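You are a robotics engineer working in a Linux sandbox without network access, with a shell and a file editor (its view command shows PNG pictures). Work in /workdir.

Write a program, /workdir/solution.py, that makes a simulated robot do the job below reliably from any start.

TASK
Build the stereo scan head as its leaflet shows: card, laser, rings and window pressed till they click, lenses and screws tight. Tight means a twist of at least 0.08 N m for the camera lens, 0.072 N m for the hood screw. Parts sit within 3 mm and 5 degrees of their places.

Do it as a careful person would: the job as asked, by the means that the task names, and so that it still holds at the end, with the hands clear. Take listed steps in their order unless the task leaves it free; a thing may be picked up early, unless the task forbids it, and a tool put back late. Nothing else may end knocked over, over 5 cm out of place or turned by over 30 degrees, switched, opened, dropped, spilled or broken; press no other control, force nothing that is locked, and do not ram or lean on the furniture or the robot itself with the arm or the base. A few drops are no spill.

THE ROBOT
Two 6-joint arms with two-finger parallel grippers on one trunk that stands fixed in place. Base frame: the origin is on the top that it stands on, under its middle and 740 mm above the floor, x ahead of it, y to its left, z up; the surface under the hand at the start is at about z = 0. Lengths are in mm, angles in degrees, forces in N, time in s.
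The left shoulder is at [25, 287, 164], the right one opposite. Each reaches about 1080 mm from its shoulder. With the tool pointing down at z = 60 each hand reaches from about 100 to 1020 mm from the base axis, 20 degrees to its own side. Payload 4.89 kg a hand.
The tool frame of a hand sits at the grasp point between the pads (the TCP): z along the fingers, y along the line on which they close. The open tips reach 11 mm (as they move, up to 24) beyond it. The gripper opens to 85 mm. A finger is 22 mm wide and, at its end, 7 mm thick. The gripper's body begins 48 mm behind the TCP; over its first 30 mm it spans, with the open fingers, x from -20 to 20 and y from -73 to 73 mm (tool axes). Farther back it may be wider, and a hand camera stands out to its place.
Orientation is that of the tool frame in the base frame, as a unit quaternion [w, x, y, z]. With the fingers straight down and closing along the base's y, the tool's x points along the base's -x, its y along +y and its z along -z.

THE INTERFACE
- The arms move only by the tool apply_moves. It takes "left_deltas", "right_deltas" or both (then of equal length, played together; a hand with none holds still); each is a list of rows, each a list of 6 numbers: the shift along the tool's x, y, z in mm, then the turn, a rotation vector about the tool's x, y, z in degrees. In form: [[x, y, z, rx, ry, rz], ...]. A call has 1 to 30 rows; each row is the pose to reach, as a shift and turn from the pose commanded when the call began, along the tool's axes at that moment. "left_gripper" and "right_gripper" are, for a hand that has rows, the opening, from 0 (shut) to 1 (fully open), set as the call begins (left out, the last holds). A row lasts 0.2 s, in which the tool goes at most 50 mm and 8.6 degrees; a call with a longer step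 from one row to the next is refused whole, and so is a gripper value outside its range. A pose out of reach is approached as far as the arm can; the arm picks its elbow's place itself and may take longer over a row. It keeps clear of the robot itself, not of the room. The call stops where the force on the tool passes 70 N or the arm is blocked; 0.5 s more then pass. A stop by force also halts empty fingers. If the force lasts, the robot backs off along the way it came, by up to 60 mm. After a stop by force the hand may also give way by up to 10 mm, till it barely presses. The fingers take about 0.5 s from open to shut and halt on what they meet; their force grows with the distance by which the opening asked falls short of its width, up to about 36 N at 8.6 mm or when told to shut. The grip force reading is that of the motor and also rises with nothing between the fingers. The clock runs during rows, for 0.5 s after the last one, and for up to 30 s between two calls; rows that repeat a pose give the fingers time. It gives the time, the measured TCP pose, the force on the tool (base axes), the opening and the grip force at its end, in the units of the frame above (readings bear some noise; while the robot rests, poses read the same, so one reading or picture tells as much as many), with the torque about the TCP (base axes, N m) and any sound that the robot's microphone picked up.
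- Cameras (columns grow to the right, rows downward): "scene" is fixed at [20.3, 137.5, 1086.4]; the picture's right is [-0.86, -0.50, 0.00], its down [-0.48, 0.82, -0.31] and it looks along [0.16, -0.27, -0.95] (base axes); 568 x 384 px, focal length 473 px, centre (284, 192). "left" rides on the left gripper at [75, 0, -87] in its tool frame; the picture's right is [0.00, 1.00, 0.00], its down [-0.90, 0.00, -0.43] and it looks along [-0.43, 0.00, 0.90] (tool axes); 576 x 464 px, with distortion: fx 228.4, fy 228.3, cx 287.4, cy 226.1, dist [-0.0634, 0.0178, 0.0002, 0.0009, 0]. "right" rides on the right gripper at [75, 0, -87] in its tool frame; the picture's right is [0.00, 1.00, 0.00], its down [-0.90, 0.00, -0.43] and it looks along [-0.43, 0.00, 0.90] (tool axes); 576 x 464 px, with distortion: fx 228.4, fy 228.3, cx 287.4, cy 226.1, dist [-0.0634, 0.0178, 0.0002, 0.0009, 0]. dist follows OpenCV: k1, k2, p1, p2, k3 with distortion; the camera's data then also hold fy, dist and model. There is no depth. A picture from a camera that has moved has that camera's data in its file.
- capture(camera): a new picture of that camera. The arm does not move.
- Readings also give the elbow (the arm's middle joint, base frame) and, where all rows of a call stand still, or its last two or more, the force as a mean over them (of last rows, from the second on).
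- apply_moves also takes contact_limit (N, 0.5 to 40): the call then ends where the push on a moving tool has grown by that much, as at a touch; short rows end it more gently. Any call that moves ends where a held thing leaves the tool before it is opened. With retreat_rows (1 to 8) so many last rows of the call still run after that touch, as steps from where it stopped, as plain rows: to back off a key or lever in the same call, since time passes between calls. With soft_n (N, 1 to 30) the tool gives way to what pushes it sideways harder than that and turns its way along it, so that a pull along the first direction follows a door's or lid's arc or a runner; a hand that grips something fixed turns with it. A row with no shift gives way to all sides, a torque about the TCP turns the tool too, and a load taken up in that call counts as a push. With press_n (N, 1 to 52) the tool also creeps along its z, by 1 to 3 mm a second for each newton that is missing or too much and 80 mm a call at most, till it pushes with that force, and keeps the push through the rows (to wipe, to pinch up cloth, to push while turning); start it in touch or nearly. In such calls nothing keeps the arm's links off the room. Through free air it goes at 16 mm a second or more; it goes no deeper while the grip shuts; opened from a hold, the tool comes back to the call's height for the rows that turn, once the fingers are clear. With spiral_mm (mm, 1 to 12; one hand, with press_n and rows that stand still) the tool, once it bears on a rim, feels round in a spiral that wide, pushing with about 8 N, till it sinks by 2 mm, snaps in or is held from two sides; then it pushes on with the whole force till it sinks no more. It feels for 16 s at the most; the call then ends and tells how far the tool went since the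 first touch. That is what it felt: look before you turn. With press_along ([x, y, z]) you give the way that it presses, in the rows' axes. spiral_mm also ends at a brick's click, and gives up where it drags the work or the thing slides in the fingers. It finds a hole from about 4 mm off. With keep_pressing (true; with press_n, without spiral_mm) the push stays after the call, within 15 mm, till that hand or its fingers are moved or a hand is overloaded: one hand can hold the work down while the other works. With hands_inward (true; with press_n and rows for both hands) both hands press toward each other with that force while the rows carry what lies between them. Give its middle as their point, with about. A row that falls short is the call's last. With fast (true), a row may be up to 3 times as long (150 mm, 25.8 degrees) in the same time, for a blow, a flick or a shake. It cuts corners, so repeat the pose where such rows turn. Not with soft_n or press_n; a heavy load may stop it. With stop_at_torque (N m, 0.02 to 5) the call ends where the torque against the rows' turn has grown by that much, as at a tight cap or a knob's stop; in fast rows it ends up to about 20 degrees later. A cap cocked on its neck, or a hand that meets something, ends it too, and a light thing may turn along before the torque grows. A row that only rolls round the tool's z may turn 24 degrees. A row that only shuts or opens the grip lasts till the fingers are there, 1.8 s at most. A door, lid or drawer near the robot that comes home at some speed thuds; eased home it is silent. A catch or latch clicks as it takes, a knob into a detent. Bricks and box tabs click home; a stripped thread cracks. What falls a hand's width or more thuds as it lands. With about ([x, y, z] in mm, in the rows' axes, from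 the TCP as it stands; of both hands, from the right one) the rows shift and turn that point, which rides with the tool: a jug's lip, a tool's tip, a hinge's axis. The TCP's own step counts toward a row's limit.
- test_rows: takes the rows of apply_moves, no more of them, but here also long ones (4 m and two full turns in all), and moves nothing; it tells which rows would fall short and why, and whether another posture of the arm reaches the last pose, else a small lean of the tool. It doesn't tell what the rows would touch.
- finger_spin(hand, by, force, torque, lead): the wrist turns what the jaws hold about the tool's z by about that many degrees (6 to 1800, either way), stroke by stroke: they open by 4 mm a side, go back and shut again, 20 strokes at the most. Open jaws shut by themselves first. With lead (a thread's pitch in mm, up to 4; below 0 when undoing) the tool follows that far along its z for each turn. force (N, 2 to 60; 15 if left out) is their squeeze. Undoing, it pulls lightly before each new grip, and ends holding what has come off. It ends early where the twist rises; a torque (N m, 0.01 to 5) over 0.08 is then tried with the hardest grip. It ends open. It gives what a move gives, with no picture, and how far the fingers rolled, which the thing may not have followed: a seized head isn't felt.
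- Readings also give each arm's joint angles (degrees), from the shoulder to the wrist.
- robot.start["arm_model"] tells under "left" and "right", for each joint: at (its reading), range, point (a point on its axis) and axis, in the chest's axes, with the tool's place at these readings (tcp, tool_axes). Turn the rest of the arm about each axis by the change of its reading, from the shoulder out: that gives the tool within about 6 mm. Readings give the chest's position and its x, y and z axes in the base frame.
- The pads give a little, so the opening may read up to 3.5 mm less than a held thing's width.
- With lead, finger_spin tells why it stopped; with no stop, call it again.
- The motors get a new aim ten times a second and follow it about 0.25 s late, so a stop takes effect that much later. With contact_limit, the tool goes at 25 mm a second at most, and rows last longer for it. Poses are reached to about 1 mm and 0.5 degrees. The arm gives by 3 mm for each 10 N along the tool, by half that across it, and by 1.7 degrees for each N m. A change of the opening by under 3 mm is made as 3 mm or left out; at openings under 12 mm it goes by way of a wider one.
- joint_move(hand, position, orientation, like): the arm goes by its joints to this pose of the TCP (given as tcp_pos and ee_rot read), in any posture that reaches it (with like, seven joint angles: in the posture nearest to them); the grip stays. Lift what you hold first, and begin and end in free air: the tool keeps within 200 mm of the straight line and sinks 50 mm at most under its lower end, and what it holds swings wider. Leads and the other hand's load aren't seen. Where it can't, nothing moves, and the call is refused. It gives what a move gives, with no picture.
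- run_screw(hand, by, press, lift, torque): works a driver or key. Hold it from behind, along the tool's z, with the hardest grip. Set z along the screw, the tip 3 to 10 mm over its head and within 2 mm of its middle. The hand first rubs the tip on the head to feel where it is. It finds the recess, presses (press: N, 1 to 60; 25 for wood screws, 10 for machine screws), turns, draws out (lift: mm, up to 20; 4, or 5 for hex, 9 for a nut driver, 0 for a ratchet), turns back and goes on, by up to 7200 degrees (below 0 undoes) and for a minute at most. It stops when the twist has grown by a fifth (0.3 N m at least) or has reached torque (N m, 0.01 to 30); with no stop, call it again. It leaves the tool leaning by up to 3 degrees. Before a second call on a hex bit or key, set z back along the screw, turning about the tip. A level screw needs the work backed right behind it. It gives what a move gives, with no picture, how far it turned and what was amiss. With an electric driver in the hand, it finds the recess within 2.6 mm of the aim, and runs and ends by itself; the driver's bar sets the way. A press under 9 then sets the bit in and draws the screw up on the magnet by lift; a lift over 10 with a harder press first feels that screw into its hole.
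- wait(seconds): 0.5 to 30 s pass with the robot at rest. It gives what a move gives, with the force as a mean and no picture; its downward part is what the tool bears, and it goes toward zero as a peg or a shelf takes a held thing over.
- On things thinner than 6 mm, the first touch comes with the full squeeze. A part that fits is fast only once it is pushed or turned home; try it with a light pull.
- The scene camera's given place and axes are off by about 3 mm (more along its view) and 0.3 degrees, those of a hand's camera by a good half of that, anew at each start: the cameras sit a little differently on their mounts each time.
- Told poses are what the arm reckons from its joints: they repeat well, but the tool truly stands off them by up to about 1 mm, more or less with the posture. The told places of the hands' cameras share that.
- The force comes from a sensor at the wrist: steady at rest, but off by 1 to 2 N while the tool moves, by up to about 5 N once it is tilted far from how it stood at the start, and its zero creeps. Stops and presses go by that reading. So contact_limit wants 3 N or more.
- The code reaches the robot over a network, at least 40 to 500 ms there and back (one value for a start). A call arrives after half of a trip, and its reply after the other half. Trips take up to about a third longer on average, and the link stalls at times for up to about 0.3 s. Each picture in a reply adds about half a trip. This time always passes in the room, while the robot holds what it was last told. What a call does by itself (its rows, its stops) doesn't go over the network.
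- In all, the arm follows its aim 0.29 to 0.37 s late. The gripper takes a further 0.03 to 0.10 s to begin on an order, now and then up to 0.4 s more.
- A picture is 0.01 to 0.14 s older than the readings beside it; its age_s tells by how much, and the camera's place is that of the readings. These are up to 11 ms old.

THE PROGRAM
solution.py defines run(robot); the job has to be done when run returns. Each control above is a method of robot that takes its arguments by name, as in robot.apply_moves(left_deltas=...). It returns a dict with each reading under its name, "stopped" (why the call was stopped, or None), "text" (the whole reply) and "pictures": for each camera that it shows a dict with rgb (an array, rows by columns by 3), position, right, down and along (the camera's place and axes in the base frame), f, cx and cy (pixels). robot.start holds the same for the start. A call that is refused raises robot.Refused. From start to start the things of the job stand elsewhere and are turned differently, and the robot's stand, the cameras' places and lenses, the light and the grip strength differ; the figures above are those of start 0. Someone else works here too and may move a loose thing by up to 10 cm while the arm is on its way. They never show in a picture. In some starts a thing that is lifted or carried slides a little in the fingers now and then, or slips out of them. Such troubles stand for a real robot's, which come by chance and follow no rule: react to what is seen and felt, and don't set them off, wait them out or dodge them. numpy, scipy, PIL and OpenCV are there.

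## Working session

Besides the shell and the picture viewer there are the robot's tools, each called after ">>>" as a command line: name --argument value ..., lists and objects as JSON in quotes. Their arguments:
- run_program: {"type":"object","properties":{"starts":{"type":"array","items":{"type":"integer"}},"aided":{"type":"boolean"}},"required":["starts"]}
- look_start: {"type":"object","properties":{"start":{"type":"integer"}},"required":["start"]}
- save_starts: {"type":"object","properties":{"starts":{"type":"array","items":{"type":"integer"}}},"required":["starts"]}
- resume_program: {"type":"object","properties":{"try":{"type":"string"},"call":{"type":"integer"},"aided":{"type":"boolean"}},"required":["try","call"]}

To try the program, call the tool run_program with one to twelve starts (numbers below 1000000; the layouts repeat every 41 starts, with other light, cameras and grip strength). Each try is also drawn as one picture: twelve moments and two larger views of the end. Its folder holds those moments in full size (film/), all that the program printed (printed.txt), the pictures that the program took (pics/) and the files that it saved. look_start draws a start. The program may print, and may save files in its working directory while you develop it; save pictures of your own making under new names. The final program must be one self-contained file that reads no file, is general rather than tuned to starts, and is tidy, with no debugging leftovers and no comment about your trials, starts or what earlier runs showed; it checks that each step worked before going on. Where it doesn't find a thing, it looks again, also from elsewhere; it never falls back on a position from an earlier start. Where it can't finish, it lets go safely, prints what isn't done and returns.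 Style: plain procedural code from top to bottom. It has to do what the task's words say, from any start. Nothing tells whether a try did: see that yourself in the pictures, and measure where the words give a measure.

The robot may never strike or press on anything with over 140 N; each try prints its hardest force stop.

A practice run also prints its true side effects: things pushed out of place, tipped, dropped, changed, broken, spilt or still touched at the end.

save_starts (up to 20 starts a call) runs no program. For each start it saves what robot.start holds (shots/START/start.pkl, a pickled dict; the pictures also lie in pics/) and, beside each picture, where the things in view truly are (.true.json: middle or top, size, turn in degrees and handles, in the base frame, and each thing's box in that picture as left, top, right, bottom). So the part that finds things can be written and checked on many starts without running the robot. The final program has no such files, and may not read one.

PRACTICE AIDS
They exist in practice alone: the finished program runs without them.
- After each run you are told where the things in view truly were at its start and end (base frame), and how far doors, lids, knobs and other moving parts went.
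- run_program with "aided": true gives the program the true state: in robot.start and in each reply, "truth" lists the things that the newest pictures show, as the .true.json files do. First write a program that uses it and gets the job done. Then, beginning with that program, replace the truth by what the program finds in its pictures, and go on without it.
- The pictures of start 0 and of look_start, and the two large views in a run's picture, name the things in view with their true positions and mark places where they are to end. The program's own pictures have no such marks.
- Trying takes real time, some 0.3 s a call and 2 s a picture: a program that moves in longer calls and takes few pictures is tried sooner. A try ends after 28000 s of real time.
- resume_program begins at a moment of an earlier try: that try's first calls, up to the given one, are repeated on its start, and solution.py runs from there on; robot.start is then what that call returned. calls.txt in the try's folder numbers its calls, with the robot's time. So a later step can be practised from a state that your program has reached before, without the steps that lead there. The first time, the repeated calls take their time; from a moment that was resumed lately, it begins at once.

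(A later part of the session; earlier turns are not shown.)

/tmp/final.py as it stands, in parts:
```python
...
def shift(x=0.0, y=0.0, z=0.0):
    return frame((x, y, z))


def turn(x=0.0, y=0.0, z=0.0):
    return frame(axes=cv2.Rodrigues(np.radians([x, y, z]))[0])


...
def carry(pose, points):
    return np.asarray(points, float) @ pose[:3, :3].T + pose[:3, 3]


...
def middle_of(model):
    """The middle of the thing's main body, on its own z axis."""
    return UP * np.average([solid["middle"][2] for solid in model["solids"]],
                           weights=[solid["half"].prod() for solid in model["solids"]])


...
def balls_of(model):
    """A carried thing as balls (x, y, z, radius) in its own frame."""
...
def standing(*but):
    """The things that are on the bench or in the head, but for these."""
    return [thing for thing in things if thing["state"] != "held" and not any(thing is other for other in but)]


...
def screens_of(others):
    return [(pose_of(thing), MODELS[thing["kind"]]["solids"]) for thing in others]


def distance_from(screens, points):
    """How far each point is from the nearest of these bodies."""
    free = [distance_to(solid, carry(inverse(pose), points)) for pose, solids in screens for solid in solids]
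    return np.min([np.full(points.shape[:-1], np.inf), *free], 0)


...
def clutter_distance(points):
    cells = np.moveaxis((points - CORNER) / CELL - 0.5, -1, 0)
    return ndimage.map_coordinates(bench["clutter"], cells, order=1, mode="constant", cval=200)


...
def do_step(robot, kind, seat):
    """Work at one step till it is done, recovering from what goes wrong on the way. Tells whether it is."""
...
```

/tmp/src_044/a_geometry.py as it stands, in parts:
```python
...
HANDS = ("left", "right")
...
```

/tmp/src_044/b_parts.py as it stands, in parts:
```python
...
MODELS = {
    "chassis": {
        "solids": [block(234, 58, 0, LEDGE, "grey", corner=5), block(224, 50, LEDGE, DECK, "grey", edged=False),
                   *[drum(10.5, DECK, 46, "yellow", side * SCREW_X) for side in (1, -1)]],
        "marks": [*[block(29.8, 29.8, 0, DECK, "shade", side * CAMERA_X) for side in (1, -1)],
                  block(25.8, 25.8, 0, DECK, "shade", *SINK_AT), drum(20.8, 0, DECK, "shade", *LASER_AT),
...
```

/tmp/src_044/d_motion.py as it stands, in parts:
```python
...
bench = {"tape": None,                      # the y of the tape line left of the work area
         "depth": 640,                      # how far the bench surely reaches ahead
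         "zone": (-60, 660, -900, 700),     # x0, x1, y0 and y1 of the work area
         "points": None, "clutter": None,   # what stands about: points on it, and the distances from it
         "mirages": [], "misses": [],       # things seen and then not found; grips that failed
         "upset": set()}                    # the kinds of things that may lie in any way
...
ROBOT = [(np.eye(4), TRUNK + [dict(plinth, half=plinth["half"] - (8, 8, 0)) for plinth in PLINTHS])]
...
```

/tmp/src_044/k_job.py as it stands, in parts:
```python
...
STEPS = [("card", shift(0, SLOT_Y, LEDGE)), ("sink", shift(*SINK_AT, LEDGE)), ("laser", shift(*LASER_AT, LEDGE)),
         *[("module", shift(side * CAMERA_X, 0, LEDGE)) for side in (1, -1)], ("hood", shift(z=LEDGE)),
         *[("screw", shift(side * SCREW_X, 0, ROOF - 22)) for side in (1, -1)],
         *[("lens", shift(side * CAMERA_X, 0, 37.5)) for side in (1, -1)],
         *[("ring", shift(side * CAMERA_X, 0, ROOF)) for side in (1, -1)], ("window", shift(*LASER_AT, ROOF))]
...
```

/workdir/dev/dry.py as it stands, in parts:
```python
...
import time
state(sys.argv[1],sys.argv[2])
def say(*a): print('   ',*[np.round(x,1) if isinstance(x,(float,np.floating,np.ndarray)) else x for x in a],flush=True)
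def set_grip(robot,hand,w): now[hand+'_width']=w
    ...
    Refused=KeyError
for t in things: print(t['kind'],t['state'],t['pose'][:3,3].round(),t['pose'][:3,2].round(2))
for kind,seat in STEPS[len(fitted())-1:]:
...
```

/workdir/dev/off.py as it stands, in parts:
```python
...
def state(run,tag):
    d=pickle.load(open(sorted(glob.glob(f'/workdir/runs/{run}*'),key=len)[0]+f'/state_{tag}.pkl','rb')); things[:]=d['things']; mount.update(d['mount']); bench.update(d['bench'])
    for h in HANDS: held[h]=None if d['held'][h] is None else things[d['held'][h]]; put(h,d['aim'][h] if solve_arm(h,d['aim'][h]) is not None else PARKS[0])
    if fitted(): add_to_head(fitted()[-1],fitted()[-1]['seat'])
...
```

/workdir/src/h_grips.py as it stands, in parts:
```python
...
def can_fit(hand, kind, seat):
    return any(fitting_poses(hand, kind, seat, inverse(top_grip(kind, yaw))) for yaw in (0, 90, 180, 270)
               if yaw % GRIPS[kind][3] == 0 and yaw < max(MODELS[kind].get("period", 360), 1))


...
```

```bash
cd /workdir; python3 - <<'E'
s=open('/workdir/dev/dry.py').read()
head=s[:s.index("for t in things: print(t['kind']")].replace("state(sys.argv[1],sys.argv[2])\n","")
open('/workdir/dev/dry0.py','w').write(head)
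open('/workdir/dev/dry.py','w').write('''exec(open('/workdir/dev/dry0.py').read())
state(sys.argv[1],sys.argv[2])
'''+s[s.index("for t in things: print(t['kind']"):])
open('/workdir/dev/fuzz.py','w').write('''"""python3 dev/fuzz.py seed0 seed1 [v]: dry runs with the loose things moved about"""
exec(open('/workdir/dev/dry0.py').read())
import io,contextlib
RUNS=[os.path.basename(r) for r in sorted(glob.glob('/workdir/runs/04[35]_*')) if os.path.exists(r+'/state_0.pkl') and '043_start25' not in r]
def scramble(seed):
    rng=np.random.default_rng(seed); run=RUNS[rng.integers(len(RUNS))]
    bench.update(tape=190,depth=640,zone=(-60,660,-560,360)); state(run,'0')
    for t in things:
        if t['state']!='loose' or 'holder' in t or t['kind']=='holder' or rng.uniform()<0.4: continue
        for _ in range(60):
            m=carry(t['pose'],middle_of(MODELS[t['kind']]))*(1,1,0); a=rng.uniform(0,2*np.pi); r=rng.uniform(20,100)
            yaw=rng.uniform(-180,180) if t['kind'] not in('hood','driver') else rng.uniform(-20,20)
            pose=shift(*m+r*np.array([np.cos(a),np.sin(a),0]))@turn(z=yaw)@shift(*-m)@t['pose']
            b=balls_of(MODELS[t['kind']]); p=carry(pose,b[:,:3])
            free=np.minimum.reduce([clutter_distance(p),distance_from(screens_of(standing(t)),p),distance_from(ROBOT,p)-25])-b[:,3]
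            if free.min()>8 and p[:,0].min()>0 and p[:,0].max()<570 and bench['tape']-620<p[:,1].min() and p[:,1].max()<bench['tape']+20: t['pose']=pose; break
    return run
if __name__=='__main__' and sys.argv[0].endswith('fuzz.py'):
  for seed in range(int(sys.argv[1]),int(sys.argv[2])):
    run=scramble(seed); t=time.time(); buf=io.StringIO(); res='ok'
    with contextlib.redirect_stdout(buf):
        for th in things: print(th['kind'],th['state'],th['pose'][:3,3].round(),th['pose'][:3,2].round(2))
        for kind,seat in STEPS:
            print('==',kind,[can_fit(h,kind,seat) for h in HANDS],flush=True)
            if not do_step(R,kind,seat): res='FAILED '+kind; break
    o=buf.getvalue(); open(f'/tmp/fuzz_{seed}.txt','w').write(o)
    print(seed,run,res,'takes',o.count(' take '),'rough',o.count('rough'),'troubles',o.count('trying again'),'cpu',round(time.time()-t),flush=True)
''')
E
dev/mk 2400; rm -rf /tmp/src_046; cp -r src /tmp/src_046; export OMP_NUM_THREADS=1 OPENBLAS_NUM_THREADS=1; (nohup python3 dev/fuzz.py 0 60 > /tmp/fz0.txt 2>&1 &); (nohup python3 dev/fuzz.py 60 120 > /tmp/fz1.txt 2>&1 &); sleep 100; cat /tmp/fz0.txt /tmp/fz1.txt
```

```text
ok
0 045_start34 ok takes 13 rough 0 troubles 0 cpu 15
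1 043_start54 ok takes 13 rough 0 troubles 0 cpu 14
2 045_start34 ok takes 14 rough 0 troubles 0 cpu 21
3 045_start33 ok takes 13 rough 0 troubles 0 cpu 13
4 045_start31 ok takes 14 rough 0 troubles 0 cpu 13
5 045_start30 ok takes 13 rough 0 troubles 0 cpu 13
60 043_start24 ok takes 14 rough 0 troubles 0 cpu 14
61 043_start46 ok takes 14 rough 1 troubles 0 cpu 21
62 043_start54 ok takes 14 rough 1 troubles 0 cpu 16
63 043_start54 ok takes 15 rough 2 troubles 0 cpu 19
64 045_start21 ok takes 15 rough 1 troubles 0 cpu 26
```

>>> run_program --starts '[25,38,39,40,84,85,86,88,89,90,91,92]'

```text
start 25: the program ran to its end; ended at 1900 s after 794 calls; force stops 0; side effects: none; picture: runs/046_start25/film.png
truly, at the start (base frame, mm): scan head chassis middle [298.0, -369.0, 23.0], turned -95.0 degrees; copper heat sink middle [237.0, -578.0, 17.0], turned 123.0 degrees; camera module middle [155.0, -589.0, 18.0], turned -10.0 degrees; camera module middle [459.0, -155.0, 18.0], turned 99.0 degrees; scan head hood middle [200.0, -365.0, 25.0], turned 96.0 degrees; circuit card middle [382.0, -680.0, 22.0], turned -94.0 degrees; laser module middle [119.0, -679.0, 10.0], turned -117.0 degrees; camera lens middle [406.0, -476.0, 13.0], turned -86.0 degrees; camera lens middle [462.0, -81.0, 13.0], turned -48.0 degrees; hood screw middle [438.0, -536.0, 3.0], turned -74.0 degrees; lamp ring middle [80.0, -256.0, 6.0], turned 105.0 degrees; lamp ring middle [419.0, -225.0, 6.0], turned -15.0 degrees; laser window middle [374.0, -396.0, 8.0], turned 73.0 degrees; target tower middle [385.0, -78.0, 52.0], turned -90.0 degrees; target tower middle [385.0, -22.0, 52.0], turned -90.0 degrees; thumb screw middle [323.0, -78.0, 39.0], turned -90.0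 degrees
truly, at the end (base frame, mm): scan head chassis middle [332.0, -345.0, 23.0], turned -108.0 degrees; camera module middle [354.0, -280.0, 24.0], turned -107.0 degrees; camera module middle [311.0, -409.0, 24.0], turned 73.0 degrees; scan head hood middle [332.0, -345.0, 31.0], turned -108.0 degrees; laser module middle [322.0, -363.0, 27.0], turned -91.0 degrees; camera lens middle [354.0, -280.0, 58.0], turned -34.0 degrees; camera lens middle [311.0, -409.0, 58.0], turned 1.0 degrees; hood screw middle [365.0, -246.0, 40.0], turned 5.0 degrees; lamp ring middle [353.0, -280.0, 55.0], turned -33.0 degrees; hood screw middle [300.0, -444.0, 40.0], turned 62.0 degrees; lamp ring middle [311.0, -410.0, 55.0], turned -138.0 degrees; laser window middle [322.0, -363.0, 57.0], turned -35.0 degrees; scan head leaflet middle [646.0, -405.0, 133.0], turned -92.0 degrees
chassis: done
card: done
sink: done
laser: done
module: done
module: done
hood: done
screw: done
screw: done
lens: done
lens: done
ring: done
ring: done
window: done
The scan head is built.

start 38: the program ran to its end; ended at 1646 s after 690 calls; force stops 0; side effects: none; picture: runs/046_start38/film.png
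truly, at the start (base frame, mm): scan head chassis middle [315.0, -61.0, 23.0], turned -92.0 degrees; copper heat sink middle [523.0, -403.0, 17.0], turned -22.0 degrees; camera module middle [183.0, -130.0, 18.0], turned 56.0 degrees; camera module middle [389.0, 130.0, 18.0], turned -59.0 degrees; scan head hood middle [407.0, -71.0, 25.0], turned 94.0 degrees; circuit card middle [481.0, -278.0, 22.0], turned -93.0 degrees; laser module middle [223.0, -329.0, 10.0], turned -49.0 degrees; camera lens middle [452.0, 111.0, 13.0], turned 62.0 degrees; camera lens middle [144.0, 35.0, 13.0], turned -83.0 degrees; lamp ring middle [221.0, 33.0, 6.0], turned -65.0 degrees; hood screw middle [381.0, -367.0, 3.0], turned -9.0 degrees; lamp ring middle [494.0, 210.0, 6.0], turned -27.0 degrees; laser window middle [242.0, -243.0, 8.0], turned 46.0 degrees; scan head leaflet middle [622.0, -73.0, 133.0], turned -89.0 degrees; target tower middle [385.0, 222.0, 52.0], turned -90.0 degrees; target tower middle [385.0, 278.0, 52.0], turned -90.0 degrees
truly, at the end (base frame, mm): scan head chassis middle [307.0, -62.0, 23.0], turned -101.0 degrees; camera module middle [320.0, 5.0, 24.0], turned -100.0 degrees; scan head hood middle [307.0, -62.0, 31.0], turned -101.0 degrees; camera lens middle [294.0, -129.0, 58.0], turned -9.0 degrees; camera lens middle [320.0, 5.0, 58.0], turned -38.0 degrees; lamp ring middle [294.0, -129.0, 55.0], turned -167.0 degrees; hood screw middle [327.0, 40.0, 40.0], turned -108.0 degrees; lamp ring middle [320.0, 4.0, 55.0], turned 142.0 degrees; laser window middle [299.0, -81.0, 57.0], turned -101.0 degrees; set-up leaflet middle [642.0, 470.0, 133.0], turned -90.0 degrees
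chassis: done
card: done
sink: done
laser: done
module: done
module: done
hood: done
the fingers have slid off the screw; trying again
screw: done
screw: done
lens: done
lens: done
ring: done
ring: done
window: done
The scan head is built.

start 39: the program ran to its end; ended at 1728 s after 837 calls; force stops 0; side effects: none; picture: runs/046_start39/film.png
truly, at the start (base frame, mm): scan head chassis middle [194.0, -109.0, 23.0], turned 79.0 degrees; copper heat sink middle [285.0, -258.0, 17.0], turned -93.0 degrees; camera module middle [197.0, 101.0, 18.0], turned 32.0 degrees; camera module middle [319.0, 55.0, 18.0], turned -14.0 degrees; scan head hood middle [410.0, -111.0, 25.0], turned -92.0 degrees; circuit card middle [415.0, -355.0, 22.0], turned -79.0 degrees; laser module middle [309.0, -205.0, 10.0], turned 95.0 degrees; camera lens middle [318.0, -44.0, 21.0], turned -78.0 degrees; camera lens middle [481.0, 180.0, 13.0], turned 83.0 degrees; hood screw middle [342.0, -154.0, 3.0], turned -150.0 degrees; lamp ring middle [392.0, 66.0, 6.0], turned 69.0 degrees; lamp ring middle [476.0, 100.0, 6.0], turned 78.0 degrees; laser window middle [214.0, -403.0, 8.0], turned 153.0 degrees; target tower middle [385.0, 222.0, 52.0], turned -90.0 degrees; target tower middle [385.0, 278.0, 52.0], turned -90.0 degrees; scan head leaflet middle [642.0, -100.0, 133.0], turned -90.0 degrees
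truly, at the end (base frame, mm): scan head chassis middle [189.0, -112.0, 23.0], turned 60.0 degrees; camera module middle [154.0, -171.0, 24.0], turned -29.0 degrees; scan head hood middle [189.0, -112.0, 31.0], turned 60.0 degrees; camera lens middle [154.0, -171.0, 58.0], turned 86.0 degrees; camera lens middle [223.0, -54.0, 58.0], turned 149.0 degrees; lamp ring middle [223.0, -53.0, 55.0], turned -96.0 degrees; hood screw middle [136.0, -202.0, 40.0], turned -167.0 degrees; lamp ring middle [154.0, -171.0, 55.0], turned -104.0 degrees; laser window middle [202.0, -97.0, 57.0], turned -72.0 degrees; set-up leaflet middle [642.0, 470.0, 133.0], turned -90.0 degrees
chassis: done
card: done
sink: done
laser: done
module: done
module: done
hood: done
the left hand missed the screw; trying again
screw: done
the fingers have slid off the screw; trying again
screw: done
lens: done
lens: done
ring: done
ring: done
window: done
The scan head is built.

start 40: the program ran to its end; ended at 1761 s after 841 calls; force stops 0; side effects: none; picture: runs/046_start40/film.png
truly, at the start (base frame, mm): scan head chassis middle [317.0, -140.0, 23.0], turned -92.0 degrees; copper heat sink middle [220.0, -123.0, 17.0], turned 114.0 degrees; camera module middle [192.0, -182.0, 18.0], turned 19.0 degrees; camera module middle [236.0, 67.0, 18.0], turned 92.0 degrees; scan head hood middle [410.0, -110.0, 25.0], turned -87.0 degrees; circuit card middle [454.0, -307.0, 22.0], turned -80.0 degrees; laser module middle [229.0, -391.0, 10.0], turned -154.0 degrees; camera lens middle [387.0, 155.0, 13.0], turned -72.0 degrees; camera lens middle [491.0, 45.0, 13.0], turned 16.0 degrees; lamp ring middle [304.0, 53.0, 6.0], turned -174.0 degrees; lamp ring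 middle [465.0, 181.0, 6.0], turned -71.0 degrees; laser window middle [196.0, 19.0, 8.0], turned 7.0 degrees; scan head leaflet middle [641.0, -83.0, 133.0], turned -90.0 degrees; card and screw holder middle [432.0, -311.0, 8.0], turned -80.0 degrees; target tower middle [385.0, 222.0, 52.0], turned -90.0 degrees; turntable leaflet middle [567.0, -815.0, 133.0], turned -90.0 degrees
truly, at the end (base frame, mm): scan head chassis middle [308.0, -138.0, 23.0], turned -101.0 degrees; camera module middle [321.0, -71.0, 24.0], turned -100.0 degrees; scan head hood middle [308.0, -138.0, 31.0], turned -101.0 degrees; camera lens middle [296.0, -205.0, 58.0], turned 166.0 degrees; camera lens middle [321.0, -71.0, 58.0], turned -21.0 degrees; hood screw middle [288.0, -240.0, 40.0], turned -171.0 degrees; lamp ring middle [295.0, -205.0, 55.0], turned 55.0 degrees; hood screw middle [328.0, -36.0, 40.0], turned -70.0 degrees; lamp ring middle [321.0, -72.0, 55.0], turned 95.0 degrees; laser window middle [300.0, -157.0, 57.0], turned -165.0 degrees; set-up leaflet middle [642.0, 470.0, 133.0], turned -90.0 degrees
chassis: done
card: done
sink: done
laser: done
module: done
module: done
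hood: done
the fingers have slid off the screw; trying again
screw: done
the left hand missed the screw; trying again
the right hand missed the screw; trying again
the left hand missed the screw; trying again
screw: done
lens: done
lens: done
ring: done
ring: done
window: done
The scan head is built.

start 84: the program ran to its end; ended at 1682 s after 733 calls; force stops 0; side effects: none; picture: runs/046_start84/film.png
truly, at the start (base frame, mm): scan head chassis middle [274.0, -80.0, 23.0], turned -86.0 degrees; copper heat sink middle [189.0, -51.0, 17.0], turned 49.0 degrees; camera module middle [259.0, 144.0, 18.0], turned -13.0 degrees; camera module middle [204.0, 95.0, 18.0], turned -24.0 degrees; scan head hood middle [354.0, -79.0, 25.0], turned -90.0 degrees; circuit card middle [370.0, -302.0, 22.0], turned -61.0 degrees; laser module middle [222.0, -471.0, 10.0], turned -45.0 degrees; camera lens middle [459.0, 220.0, 13.0], turned 56.0 degrees; camera lens middle [166.0, -136.0, 13.0], turned -151.0 degrees; lamp ring middle [102.0, 196.0, 6.0], turned 74.0 degrees; hood screw middle [247.0, -381.0, 3.0], turned -172.0 degrees; lamp ring middle [355.0, 100.0, 6.0], turned -58.0 degrees; laser window middle [221.0, -252.0, 8.0], turned -77.0 degrees; scan head leaflet middle [596.0, -133.0, 133.0], turned -89.0 degrees; roller middle [333.0, -615.0, 27.0], turned 0.0 degrees; roller middle [273.0, -615.0, 27.0], turned 0.0 degrees
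truly, at the end (base frame, mm): scan head chassis middle [274.0, -77.0, 23.0], turned -105.0 degrees; camera module middle [291.0, -11.0, 24.0], turned -13.0 degrees; scan head hood middle [274.0, -77.0, 31.0], turned -105.0 degrees; camera lens middle [291.0, -11.0, 58.0], turned 155.0 degrees; camera lens middle [257.0, -142.0, 58.0], turned 0.0 degrees; hood screw middle [300.0, 24.0, 40.0], turned -2.0 degrees; lamp ring middle [291.0, -11.0, 55.0], turned 149.0 degrees; lamp ring middle [257.0, -143.0, 55.0], turned -161.0 degrees; laser window middle [265.0, -95.0, 57.0], turned 164.0 degrees; set-up leaflet middle [592.0, 470.0, 133.0], turned -90.0 degrees
chassis: done
card: done
sink: done
laser: done
module: done
module: done
hood: done
screw: done
screw: done
lens: done
lens: done
ring: done
ring: done
window: done
The scan head is built.

start 85: the program ran to its end; ended at 1603 s after 726 calls; force stops 0; side effects: none; picture: runs/046_start85/film.png
truly, at the start (base frame, mm): scan head chassis middle [271.0, 11.0, 23.0], turned 90.0 degrees; copper heat sink middle [331.0, -368.0, 17.0], turned -27.0 degrees; camera module middle [127.0, 142.0, 18.0], turned 43.0 degrees; camera module middle [118.0, -113.0, 18.0], turned 3.0 degrees; scan head hood middle [361.0, -25.0, 25.0], turned -88.0 degrees; circuit card middle [380.0, -259.0, 22.0], turned -69.0 degrees; camera lens middle [219.0, 190.0, 13.0], turned -17.0 degrees; camera lens middle [154.0, 222.0, 13.0], turned 80.0 degrees; lamp ring middle [407.0, 267.0, 6.0], turned 101.0 degrees; lamp ring middle [354.0, 137.0, 6.0], turned -89.0 degrees; laser window middle [161.0, 21.0, 8.0], turned -22.0 degrees; scan head leaflet middle [587.0, -52.0, 133.0], turned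 -90.0 degrees; cross screwdriver middle [437.0, -58.0, 15.0], turned -93.0 degrees; target tower middle [335.0, 272.0, 52.0], turned -90.0 degrees; card and screw holder middle [359.0, -267.0, 8.0], turned -69.0 degrees; roller middle [333.0, -565.0, 27.0], turned 0.0 degrees
truly, at the end (base frame, mm): scan head chassis middle [267.0, 8.0, 23.0], turned 74.0 degrees; camera module middle [248.0, -57.0, 24.0], turned 165.0 degrees; scan head hood middle [267.0, 9.0, 31.0], turned 74.0 degrees; camera lens middle [286.0, 74.0, 58.0], turned -13.0 degrees; camera lens middle [248.0, -57.0, 58.0], turned 148.0 degrees; hood screw middle [238.0, -91.0, 40.0], turned 178.0 degrees; lamp ring middle [247.0, -57.0, 55.0], turned -153.0 degrees; lamp ring middle [286.0, 74.0, 55.0], turned 105.0 degrees; laser window middle [276.0, 27.0, 57.0], turned 160.0 degrees; set-up leaflet middle [591.0, 520.0, 133.0], turned -90.0 degrees; target tower middle [335.0, 328.0, 52.0], turned -90.0 degrees
chassis: done
card: done
sink: done
laser: done
module: done
module: done
hood: done
screw: done
screw: done
lens: done
lens: done
ring: done
ring: done
window: done
The scan head is built.

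start 86: the program ran to its end; ended at 1776 s after 729 calls; force stops 0; side effects: none; picture: runs/046_start86/film.png
truly, at the start (base frame, mm): scan head chassis middle [264.0, -53.0, 23.0], turned -90.0 degrees; copper heat sink middle [287.0, -419.0, 17.0], turned -25.0 degrees; camera module middle [167.0, 218.0, 18.0], turned 79.0 degrees; camera module middle [124.0, 126.0, 18.0], turned -16.0 degrees; scan head hood middle [347.0, -53.0, 25.0], turned -95.0 degrees; circuit card middle [380.0, -310.0, 22.0], turned -99.0 degrees; laser module middle [217.0, -251.0, 10.0], turned -117.0 degrees; camera lens middle [435.0, 132.0, 13.0], turned -32.0 degrees; camera lens middle [186.0, 18.0, 13.0], turned -100.0 degrees; lamp ring middle [289.0, 137.0, 6.0], turned -122.0 degrees; lamp ring middle [430.0, 272.0, 6.0], turned -165.0 degrees; laser window middle [112.0, -18.0, 8.0], turned 125.0 degrees; target tower middle [335.0, 272.0, 52.0], turned -90.0 degrees; card and screw holder middle [358.0, -307.0, 8.0], turned -99.0 degrees; scan head leaflet middle [574.0, -53.0, 133.0], turned -91.0 degrees; target tower middle [335.0, 328.0, 52.0], turned -90.0 degrees
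truly, at the end (base frame, mm): scan head chassis middle [276.0, -56.0, 23.0], turned -96.0 degrees; camera module middle [283.0, 12.0, 24.0], turned 85.0 degrees; scan head hood middle [276.0, -56.0, 31.0], turned -96.0 degrees; camera lens middle [268.0, -124.0, 58.0], turned 177.0 degrees; camera lens middle [283.0, 12.0, 58.0], turned -24.0 degrees; lamp ring middle [283.0, 11.0, 55.0], turned -52.0 degrees; hood screw middle [287.0, 47.0, 40.0], turned -1.0 degrees; lamp ring middle [268.0, -124.0, 55.0], turned 69.0 degrees; laser window middle [270.0, -76.0, 57.0], turned 15.0 degrees; set-up leaflet middle [592.0, 520.0, 133.0], turned -90.0 degrees; target tower middle [335.0, 328.0, 52.0], turned -90.0 degrees
chassis: done
card: done
sink: done
laser: done
module: done
module: done
hood: done
screw: done
screw: done
lens: done
lens: done
ring: done
ring: done
window: done
The scan head is built.

start 88: the program ran to its end; ended at 1447 s after 702 calls; force stops 0; side effects: none; picture: runs/046_start88/film.png
truly, at the start (base frame, mm): scan head chassis middle [267.0, -60.0, 23.0], turned -95.0 degrees; camera module middle [141.0, -73.0, 18.0], turned -102.0 degrees; camera module middle [342.0, 186.0, 18.0], turned -68.0 degrees; scan head hood middle [364.0, -32.0, 25.0], turned -90.0 degrees; circuit card middle [398.0, -302.0, 22.0], turned -105.0 degrees; laser module middle [214.0, -307.0, 10.0], turned -175.0 degrees; camera lens middle [516.0, 207.0, 13.0], turned 32.0 degrees; camera lens middle [281.0, 175.0, 13.0], turned -71.0 degrees; lamp ring middle [120.0, 92.0, 6.0], turned 75.0 degrees; lamp ring middle [427.0, 128.0, 6.0], turned 85.0 degrees; laser window middle [128.0, -167.0, 8.0], turned 42.0 degrees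; scan head leaflet middle [581.0, -93.0, 133.0], turned -94.0 degrees; cross screwdriver middle [431.0, -40.0, 15.0], turned -91.0 degrees; target tower middle [335.0, 272.0, 52.0], turned -90.0 degrees; target tower middle [335.0, 328.0, 52.0], turned -90.0 degrees; turntable leaflet middle [517.0, -765.0, 133.0], turned -90.0 degrees
truly, at the end (base frame, mm): scan head chassis middle [265.0, -57.0, 23.0], turned -106.0 degrees; camera module middle [284.0, 9.0, 24.0], turned -106.0 degrees; scan head hood middle [266.0, -56.0, 31.0], turned -106.0 degrees; camera lens middle [284.0, 9.0, 58.0], turned 150.0 degrees; camera lens middle [246.0, -122.0, 58.0], turned 165.0 degrees; lamp ring middle [284.0, 9.0, 55.0], turned -106.0 degrees; hood screw middle [294.0, 43.0, 40.0], turned 7.0 degrees; lamp ring middle [247.0, -122.0, 55.0], turned -21.0 degrees; laser window middle [256.0, -74.0, 57.0], turned -108.0 degrees; set-up leaflet middle [592.0, 520.0, 133.0], turned -90.0 degrees; target tower middle [335.0, 328.0, 52.0], turned -90.0 degrees
chassis: done
card: done
sink: done
laser: done
module: done
module: done
hood: done
screw: done
the fingers have slid off the screw; trying again
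screw: done
lens: done
lens: done
ring: done
ring: done
window: done
The scan head is built.

start 89: the program ran to its end; ended at 1472 s after 690 calls; force stops 0; side effects: none; picture: runs/046_start89/film.png
truly, at the start (base frame, mm): scan head chassis middle [176.0, -68.0, 23.0], turned 1.0 degrees; copper heat sink middle [127.0, -211.0, 17.0], turned -84.0 degrees; camera module middle [109.0, 127.0, 18.0], turned -126.0 degrees; camera module middle [269.0, 187.0, 18.0], turned 11.0 degrees; scan head hood middle [344.0, -51.0, 25.0], turned -87.0 degrees; circuit card middle [367.0, -314.0, 22.0], turned -77.0 degrees; laser module middle [172.0, 11.0, 10.0], turned 104.0 degrees; camera lens middle [247.0, 61.0, 13.0], turned -19.0 degrees; camera lens middle [174.0, 110.0, 13.0], turned -43.0 degrees; hood screw middle [450.0, -316.0, 3.0], turned 23.0 degrees; lamp ring middle [430.0, 69.0, 6.0], turned 1.0 degrees; lamp ring middle [440.0, 262.0, 6.0], turned 128.0 degrees; laser window middle [242.0, -219.0, 8.0], turned 174.0 degrees; scan head leaflet middle [596.0, -77.0, 133.0], turned -89.0 degrees; target tower middle [335.0, 272.0, 52.0], turned -90.0 degrees; cross screwdriver middle [426.0, -133.0, 15.0], turned -84.0 degrees
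truly, at the end (base frame, mm): camera module middle [333.0, 131.0, 24.0], turned -150.0 degrees; scan head hood middle [393.0, 163.0, 31.0], turned 28.0 degrees; camera lens middle [453.0, 196.0, 58.0], turned -59.0 degrees; camera lens middle [333.0, 131.0, 58.0], turned 103.0 degrees; lamp ring middle [333.0, 131.0, 55.0], turned -136.0 degrees; hood screw middle [302.0, 114.0, 40.0], turned 161.0 degrees; lamp ring middle [453.0, 196.0, 55.0], turned -142.0 degrees; laser window middle [413.0, 169.0, 57.0], turned 35.0 degrees; set-up leaflet middle [592.0, 520.0, 133.0], turned -90.0 degrees; target tower middle [335.0, 328.0, 52.0], turned -90.0 degrees
chassis: done
card: done
sink: done
laser: done
module: done
module: done
hood: done
screw: done
screw: done
lens: done
lens: done
ring: done
ring: done
window: done
The scan head is built.

start 90: the program ran to its end; ended at 1670 s after 759 calls; force stops 0; side effects: none; picture: runs/046_start90/film.png
truly, at the start (base frame, mm): scan head chassis middle [320.0, -96.0, 23.0], turned -91.0 degrees; copper heat sink middle [88.0, -236.0, 17.0], turned 144.0 degrees; camera module middle [248.0, 71.0, 18.0], turned -16.0 degrees; camera module middle [191.0, -19.0, 18.0], turned 64.0 degrees; scan head hood middle [405.0, -100.0, 25.0], turned -87.0 degrees; circuit card middle [435.0, -304.0, 22.0], turned -89.0 degrees; laser module middle [500.0, -240.0, 10.0], turned 157.0 degrees; camera lens middle [279.0, -256.0, 13.0], turned 112.0 degrees; camera lens middle [116.0, -101.0, 13.0], turned -50.0 degrees; hood screw middle [526.0, -360.0, 3.0], turned -134.0 degrees; lamp ring middle [535.0, 195.0, 6.0], turned -47.0 degrees; hood screw middle [511.0, -300.0, 3.0], turned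 -179.0 degrees; lamp ring middle [128.0, 69.0, 6.0], turned 146.0 degrees; laser window middle [246.0, -193.0, 8.0], turned -149.0 degrees; cross screwdriver middle [496.0, -64.0, 15.0], turned -82.0 degrees; scan head leaflet middle [642.0, -100.0, 133.0], turned -90.0 degrees
truly, at the end (base frame, mm): scan head chassis middle [315.0, -94.0, 23.0], turned -98.0 degrees; camera module middle [325.0, -27.0, 24.0], turned -98.0 degrees; scan head hood middle [316.0, -94.0, 31.0], turned -98.0 degrees; camera lens middle [325.0, -27.0, 58.0], turned 156.0 degrees; camera lens middle [306.0, -161.0, 58.0], turned 170.0 degrees; hood screw middle [301.0, -197.0, 40.0], turned -87.0 degrees; lamp ring middle [306.0, -161.0, 55.0], turned -144.0 degrees; hood screw middle [330.0, 9.0, 40.0], turned 95.0 degrees; lamp ring middle [325.0, -27.0, 55.0], turned -24.0 degrees; laser window middle [309.0, -113.0, 57.0], turned 99.0 degrees; set-up leaflet middle [642.0, 470.0, 133.0], turned -90.0 degrees
chassis: done
card: done
sink: done
laser: done
module: done
module: done
hood: done
the screw slipped out of the right hand; trying again
screw: done
the screw slipped out of the left hand; trying again
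screw: done
lens: done
lens: done
ring: done
ring: done
window: done
The scan head is built.

start 91: the program ran to its end; ended at 1889 s after 809 calls; force stops 0; side effects: none; picture: runs/046_start91/film.png
truly, at the start (base frame, mm): scan head chassis middle [252.0, -26.0, 23.0], turned -92.0 degrees; copper heat sink middle [405.0, -156.0, 17.0], turned -132.0 degrees; camera module middle [105.0, 132.0, 18.0], turned 15.0 degrees; camera module middle [485.0, 276.0, 18.0], turned 65.0 degrees; scan head hood middle [127.0, -50.0, 25.0], turned -80.0 degrees; circuit card middle [361.0, -308.0, 22.0], turned -96.0 degrees; laser module middle [203.0, -207.0, 10.0], turned -88.0 degrees; camera lens middle [344.0, 24.0, 13.0], turned -143.0 degrees; camera lens middle [237.0, 163.0, 13.0], turned -170.0 degrees; lamp ring middle [132.0, 272.0, 6.0], turned 10.0 degrees; hood screw middle [32.0, -160.0, 3.0], turned 148.0 degrees; lamp ring middle [396.0, 149.0, 6.0], turned 150.0 degrees; scan head leaflet middle [591.0, -33.0, 133.0], turned -89.0 degrees; card and screw holder middle [338.0, -306.0, 8.0], turned -96.0 degrees; set-up leaflet middle [592.0, 520.0, 133.0], turned -90.0 degrees; target tower middle [335.0, 272.0, 52.0], turned -90.0 degrees
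truly, at the end (base frame, mm): scan head chassis middle [246.0, -27.0, 23.0], turned -107.0 degrees; camera module middle [265.0, 38.0, 24.0], turned 164.0 degrees; scan head hood middle [246.0, -27.0, 31.0], turned -107.0 degrees; camera lens middle [226.0, -92.0, 58.0], turned 166.0 degrees; camera lens middle [265.0, 38.0, 58.0], turned -31.0 degrees; hood screw middle [276.0, 72.0, 40.0], turned -163.0 degrees; lamp ring middle [266.0, 38.0, 55.0], turned -65.0 degrees; lamp ring middle [226.0, -92.0, 55.0], turned 7.0 degrees; laser window middle [236.0, -45.0, 57.0], turned 136.0 degrees; set-up leaflet middle [592.0, 520.0, 133.0], turned -90.0 degrees; target tower middle [335.0, 328.0, 52.0], turned -90.0 degrees
chassis: done
card: done
sink: done
the left hand missed the laser; trying again
the right hand missed the laser; trying again
laser: done
module: done
module: done
hood: done
the screw does not go in; trying again
screw: done
the screw slipped out of the right hand; trying again
screw: done
lens: done
lens: done
ring: done
ring: done
window: done
The scan head is built.

start 92: the program ran to its end; ended at 1792 s after 752 calls; force stops 0; side effects: none; picture: runs/046_start92/film.png
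truly, at the start (base frame, mm): scan head chassis middle [308.0, -124.0, 23.0], turned -85.0 degrees; copper heat sink middle [239.0, -242.0, 17.0], turned -82.0 degrees; camera module middle [171.0, 5.0, 18.0], turned -126.0 degrees; camera module middle [326.0, 147.0, 18.0], turned 134.0 degrees; scan head hood middle [404.0, -123.0, 25.0], turned -88.0 degrees; circuit card middle [420.0, -337.0, 22.0], turned -80.0 degrees; laser module middle [302.0, -302.0, 10.0], turned 72.0 degrees; camera lens middle [187.0, -118.0, 13.0], turned 19.0 degrees; camera lens middle [484.0, 89.0, 13.0], turned -163.0 degrees; hood screw middle [218.0, -422.0, 3.0], turned 47.0 degrees; lamp ring middle [225.0, 90.0, 6.0], turned -23.0 degrees; hood screw middle [242.0, -203.0, 3.0], turned -69.0 degrees; lamp ring middle [363.0, 55.0, 6.0], turned 31.0 degrees; laser window middle [536.0, -341.0, 8.0], turned 14.0 degrees; scan head leaflet middle [638.0, -42.0, 133.0], turned -90.0 degrees; card and screw holder middle [398.0, -341.0, 8.0], turned -80.0 degrees
truly, at the end (base frame, mm): scan head chassis middle [304.0, -124.0, 23.0], turned -86.0 degrees; camera module middle [309.0, -192.0, 24.0], turned -85.0 degrees; camera module middle [299.0, -56.0, 24.0], turned -175.0 degrees; scan head hood middle [304.0, -124.0, 31.0], turned -86.0 degrees; laser module middle [301.0, -145.0, 27.0], turned 92.0 degrees; camera lens middle [299.0, -56.0, 58.0], turned 175.0 degrees; camera lens middle [309.0, -192.0, 58.0], turned -12.0 degrees; hood screw middle [311.0, -228.0, 40.0], turned -97.0 degrees; lamp ring middle [299.0, -56.0, 55.0], turned 74.0 degrees; lamp ring middle [309.0, -192.0, 55.0], turned -54.0 degrees; laser window middle [301.0, -144.0, 57.0], turned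 -103.0 degrees; set-up leaflet middle [642.0, 470.0, 133.0], turned -90.0 degrees
chassis: done
card: done
sink: done
laser: done
module: done
module: done
hood: done
screw: done
screw: done
lens: done
lens: done
ring: done
ring: done
window: done
The scan head is built.
```

```bash
cd /workdir; dev/rep 046; cat /tmp/fz0.txt /tmp/fz1.txt | wc -l; cat /tmp/fz0.txt /tmp/fz1.txt | grep -v "ok .*troubles 0"
```

```text
start25 cha233 car46 sin68 las128 mod42 mod49 hoo114 scr395p15 scr311 len172 len174 rin46 rin56 win63  1782.56
start38 cha160 car57 sin45 las96 mod52 mod50 hoo48 scr277! scr278 len223 len211 rin38 rin46 win63  1561.61
start39 cha148 car84p6 sin37 las78 mod31 mod45 hoo43 scr263! scr289l2! len160 len318l4 rin38 rin39 win153  1758.67
start40 cha142 car43 sin51p2 las147R2l3 mod62l3 mod40 hoo37 scr277p2! scr513!3 len156 len166 rin39 rin38 win48  1664.68
start84 cha150 car53 sin64p5 las115p3 mod44 mod41 hoo40 scr277 scr321 len222 len169 rin55 rin54 win75  1613.11
start85 cha146 car58p2 sin50p2 las123 mod40 mod37 hoo41 scr244 scr310p8 len179 len220 rin52 rin51 win49  1586.49
start86 cha179 car58 sin113p6 las101 mod54 mod59p3 hoo49 scr312p3 scr328p6 len178 len181 rin45 rin51 win66  1697.94
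start88 cha146 car53 sin51p3 las75 mod42 mod40 hoo36 scr293p6 scr250! len162 len160 rin40 rin39 win57  1482.23
start89 cha191 car42 sin49 las68 mod42 mod44 hoo42 scr232 scr244 len162 len206 rin48 rin37 win60  1471.48
start90 cha148 car55p2 sin46 las79 mod44 mod41 hoo37 scr365p3!l7 scr354!l7 len162 len178 rin45 rin52 win61  1651.07
start91 cha159 car53 sin52p3 las137p3!2 mod51 mod39 hoo82l3 scr385p21! scr372!l7 len162 len185 rin41 rin56 win112  1757.16
start92 cha154 car64p2 sin67l3 las83 mod47 mod47 hoo42 scr377p2 scr338p4 len224 len180 rin55 rin60 win51  1644.33
114
10 045_start32 ok takes 16 rough 1 troubles 1 cpu 74
22 045_start32 ok takes 15 rough 1 troubles 1 cpu 54
28 045_start30 FAILED screw takes 7 rough 0 troubles 27 cpu 74
```

```bash
cd /workdir; head -34 /tmp/fuzz_28.txt | cut -c1-150; echo; echo "### 40"; dev/sm 046_start40 '^$' 200 | sed -n '/===== 8/,/===== 9/p' | cut -c1-130 | grep -v "rose\|touch\|top"; grep -B3 -A3 "out of reach" runs/046_start40/log.txt | cut -c1-260 | head -30; echo "### 91";  dev/sm 046_start91 '^$' 200 | sed -n '/===== 3/,/===== 4/p' | cut -c1-130
```

```text
chassis fitted [157. -96.   0.] [0. 0. 1.]
hood loose [ 366. -175.    0.] [0. 0. 1.]
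holder loose [ 303. -410.    0.] [0. 0. 1.]
driver loose [ 518. -159.    4.] [-0.5   0.86  0.07]
card loose [ 324. -399.    4.] [0. 0. 1.]
module loose [287. -62.   0.] [0. 0. 1.]
module loose [177.  80.   0.] [0. 0. 1.]
laser loose [395. -17.  10.] [-1.    0.09  0.  ]
window loose [ 479. -373.    0.] [0. 0. 1.]
ring loose [395.  65.   0.] [0. 0. 1.]
ring loose [494. 105.   0.] [0. 0. 1.]
lens loose [452.  29.  12.] [ 0.97 -0.25  0.05]
lens loose [ 100. -259.   12.] [-0.93  0.36  0.05]
sink loose [ 289. -264.    0.] [0. 0. 1.]
screw loose [ 219. -262.    2.] [ 0.74 -0.67  0.11]
screw loose [  59. -272.    2.] [ 0.95 -0.3   0.11]
== card [True, True]
    take card [ 324.2 -398.8] right 52.5 True 5.6 0.0
    fit right
== sink [True, True]
    take sink [ 289.4 -263.7] left 59.3 True 25 0.0
    fit left
== laser [True, True]
    take laser [394.6 -17.1] left -12.7 False 41.8 20.0
    hand over at [292.8   8.3 131.4]
    fit right
== module [True, True]
    take module [177.1  79.6] right 61.7 True 28.6 0.0
    fit right
== module [True, True]
    take module [286.8 -62.3] left 61.1 True 28.6 0.0
    fit left
== hood [True, True]
    take hood [ 366.1 -175.4] left 59.8 True 58 0.0

### 40
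===== 8 screw 403
 > way screw left 12.15 False 20 20.0
 > close screw [0.51 0.54 0.55 0.38 0.31 0.17 0.15 0.12 0.11 0.08] 0.51 [ 0.3 -1.98 2.77 -1.21 0. 0.13]
 > short -0.47 [ 0.11 -0.2 0.46 0.11 0.11 0.17]
 > TROUBLE the left hand missed the screw
 > way screw right 8.52 False 20 20.0
 > close screw [0.64 0.51 0.74 0.73 0.63 0.49 0.43 0.16 0.11 0.11] 0.85 [-0.09 1.46 -0.85 0.81 0. -0.09]
 > short -0.27 [ 0.35 -0.21 0.16 0.3 0.07 0.22]
 > TROUBLE the right hand missed the screw
 > way screw left -2.33 False 20 20.0
 > close screw [0.73 0.65 0.83 0.63 0.5 0.36 0.35 0.34 0.12 0.12] 0.89 [-0.04 -0.45 -0.35 1.96 -0. -0.21]
 > short -0.57 [ 0.49 -0.61 0.43 0.07 0.29 0.13]
 > TROUBLE the left hand missed the screw
 > head 0.88 [0.08 0.36 0. 0. 0. 0.11]
 > way screw right -4.81 False 20 20.0
 > close screw [0.78 0.67 0.8 0.72 0.63 0.38 0.33 0.26 0. 0. 0. 0. ] 0.91 [ 0.18 -0.5 1.63 0.48 0. -0.05]
 > short -0.17 [ 0.45 1.1 0.02 0.22 0.2 -0.05]
 > way screw left 27.51 False 20 0.0
 > close screw [0.79 0.69 0.62 0.41 0.38 0.36] 0.92 [-0.12 0.03 -1.07 -0.54 0. 0.06]
 > short -0.58 [-0.52 0.34 0.58 0.19 0.13 0.02]
 > handover [-0.4 -0.18 -0.97 -0.17 -0.1 -0.21]
 > head 0.92 [ 0.16 -0.43 0. 0. 0. -0.09]
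 > probe [0. 0.] [0.16 0.87] 3.86
 > fitted screw 0.0
 > head 0.98 [-0.56 -0.08 0. 0. 0. -0.2 ]
 > tightened screw True -0.36
 > head 1.0 [ 0.5 0.44 0. 0. 0. -0.36]
===== 9 lens 664
#133 snap left by approach
  > close laser [0.41 0.33 0.24 0.16 0.12] 0.22 [ 0.   -1.17  2.63 -0.29  0.    0.  ]
#134 245.0 apply_moves {'left_deltas': 1, 'left_gripper': 0.10588235294117647} l:[281.5, -365.9, 70.0] F[0.2, -0.6, -1.5] w10.1 left_mean force: [0.14, -0.5, -1.51] | right_mean force: [0.21, 0.24, -0.56] 
#135 254.5 apply_moves {'left_deltas': 11} l:[233.5, -319.4, 135.5] F[0.8, -0.4, -0.8] w10.1 left hand out of reach, approached as far as the arm can: row 9 (row 9: the arm would meet the other arm; short by 16.0 mm and 7.0 degrees) 
#136 257.1 apply_moves {'left_deltas': 9} l:[281.7, -365.9, 70.4] F[-0.4, -0.7, -1.2] w10.1  
#137 267.2 apply_moves {'left_deltas': 11} l:[233.8, -320.1, 137.6] F[0.7, -0.1, -0.8] w10.1 left hand out of reach, approached as far as the arm can: row 9 (row 9: the arm would meet the other arm; short by 14.0 mm and 6.0 degrees) 
#138 269.7 apply_moves {'left_deltas': 9} l:[279.8, -364.4, 71.6] F[0.3, -0.8, -0.7] w10.1  
#139 275.7 apply_moves {'left_deltas': 26} l:[548.8, 369.2, 424.8] F[0.4, -0.3, -0.1] w10.1  
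#140 277.7 apply_moves {'left_deltas': 6} l:[438.3, 482.7, 466.1] F[0.7, 0.0, 0.1] w10.1  
### 91
===== 3 laser 139
 > way laser left 32.8 False 36 0.0
 > close laser [0.85 0.32 0.86 0.32 0.2 0.17] 0.83 [ 0. 1.02 -0.26 0.26 0. -0. ]
 > short 31.06 [ -0.01 -0.16 -31.06 0.32 0. -0.04]
 > TROUBLE the left hand missed the laser
 > way laser right 29.1 False 36 0.0
 > close laser [0.83 0.32 0.84 0.32 0.19] 0.81 [ 0. -1.11 0.07 -0.58 0. 0. ]
 > short 31.46 [ 0.26 0.52 -31.46 -0. 0.16 -0.27]
 > TROUBLE the right hand missed the laser
 > way laser left 18.95 False 36 0.0
 > close laser [0.85 0.32 0.85 0.32 0.21 0.16] 0.82 [ 0. 1.37 -0.06 0.24 0. -0. ]
 > short -0.64 [-0.14 0.35 0.64 0.08 -0.08 -0.02]
 > rose -0.2
 > handover [-0.33 -0.04 -0.14 -0.12 0.01 -0.17]
 > head 0.93 [ 0.16 -0.64 0. 0. 0. -0.02]
 > touch 7.63
 > probe [0. 0.] [ 0.33 -0.11] 6.03
 > touch 9.03
 > probe [-0.6 0. ] [-1.83 1.26] 8.73
 > touch 7.53
 > probe [0.4 0. ] [-0.07 0. ] 5.33
 > pressed 24 True 0.93
 > top 0.08
 > fitted laser 0.08
 > head 0.74 [ 0.49 -0.6 0. 0. 0. -0.17]
===== 4 module 200
```

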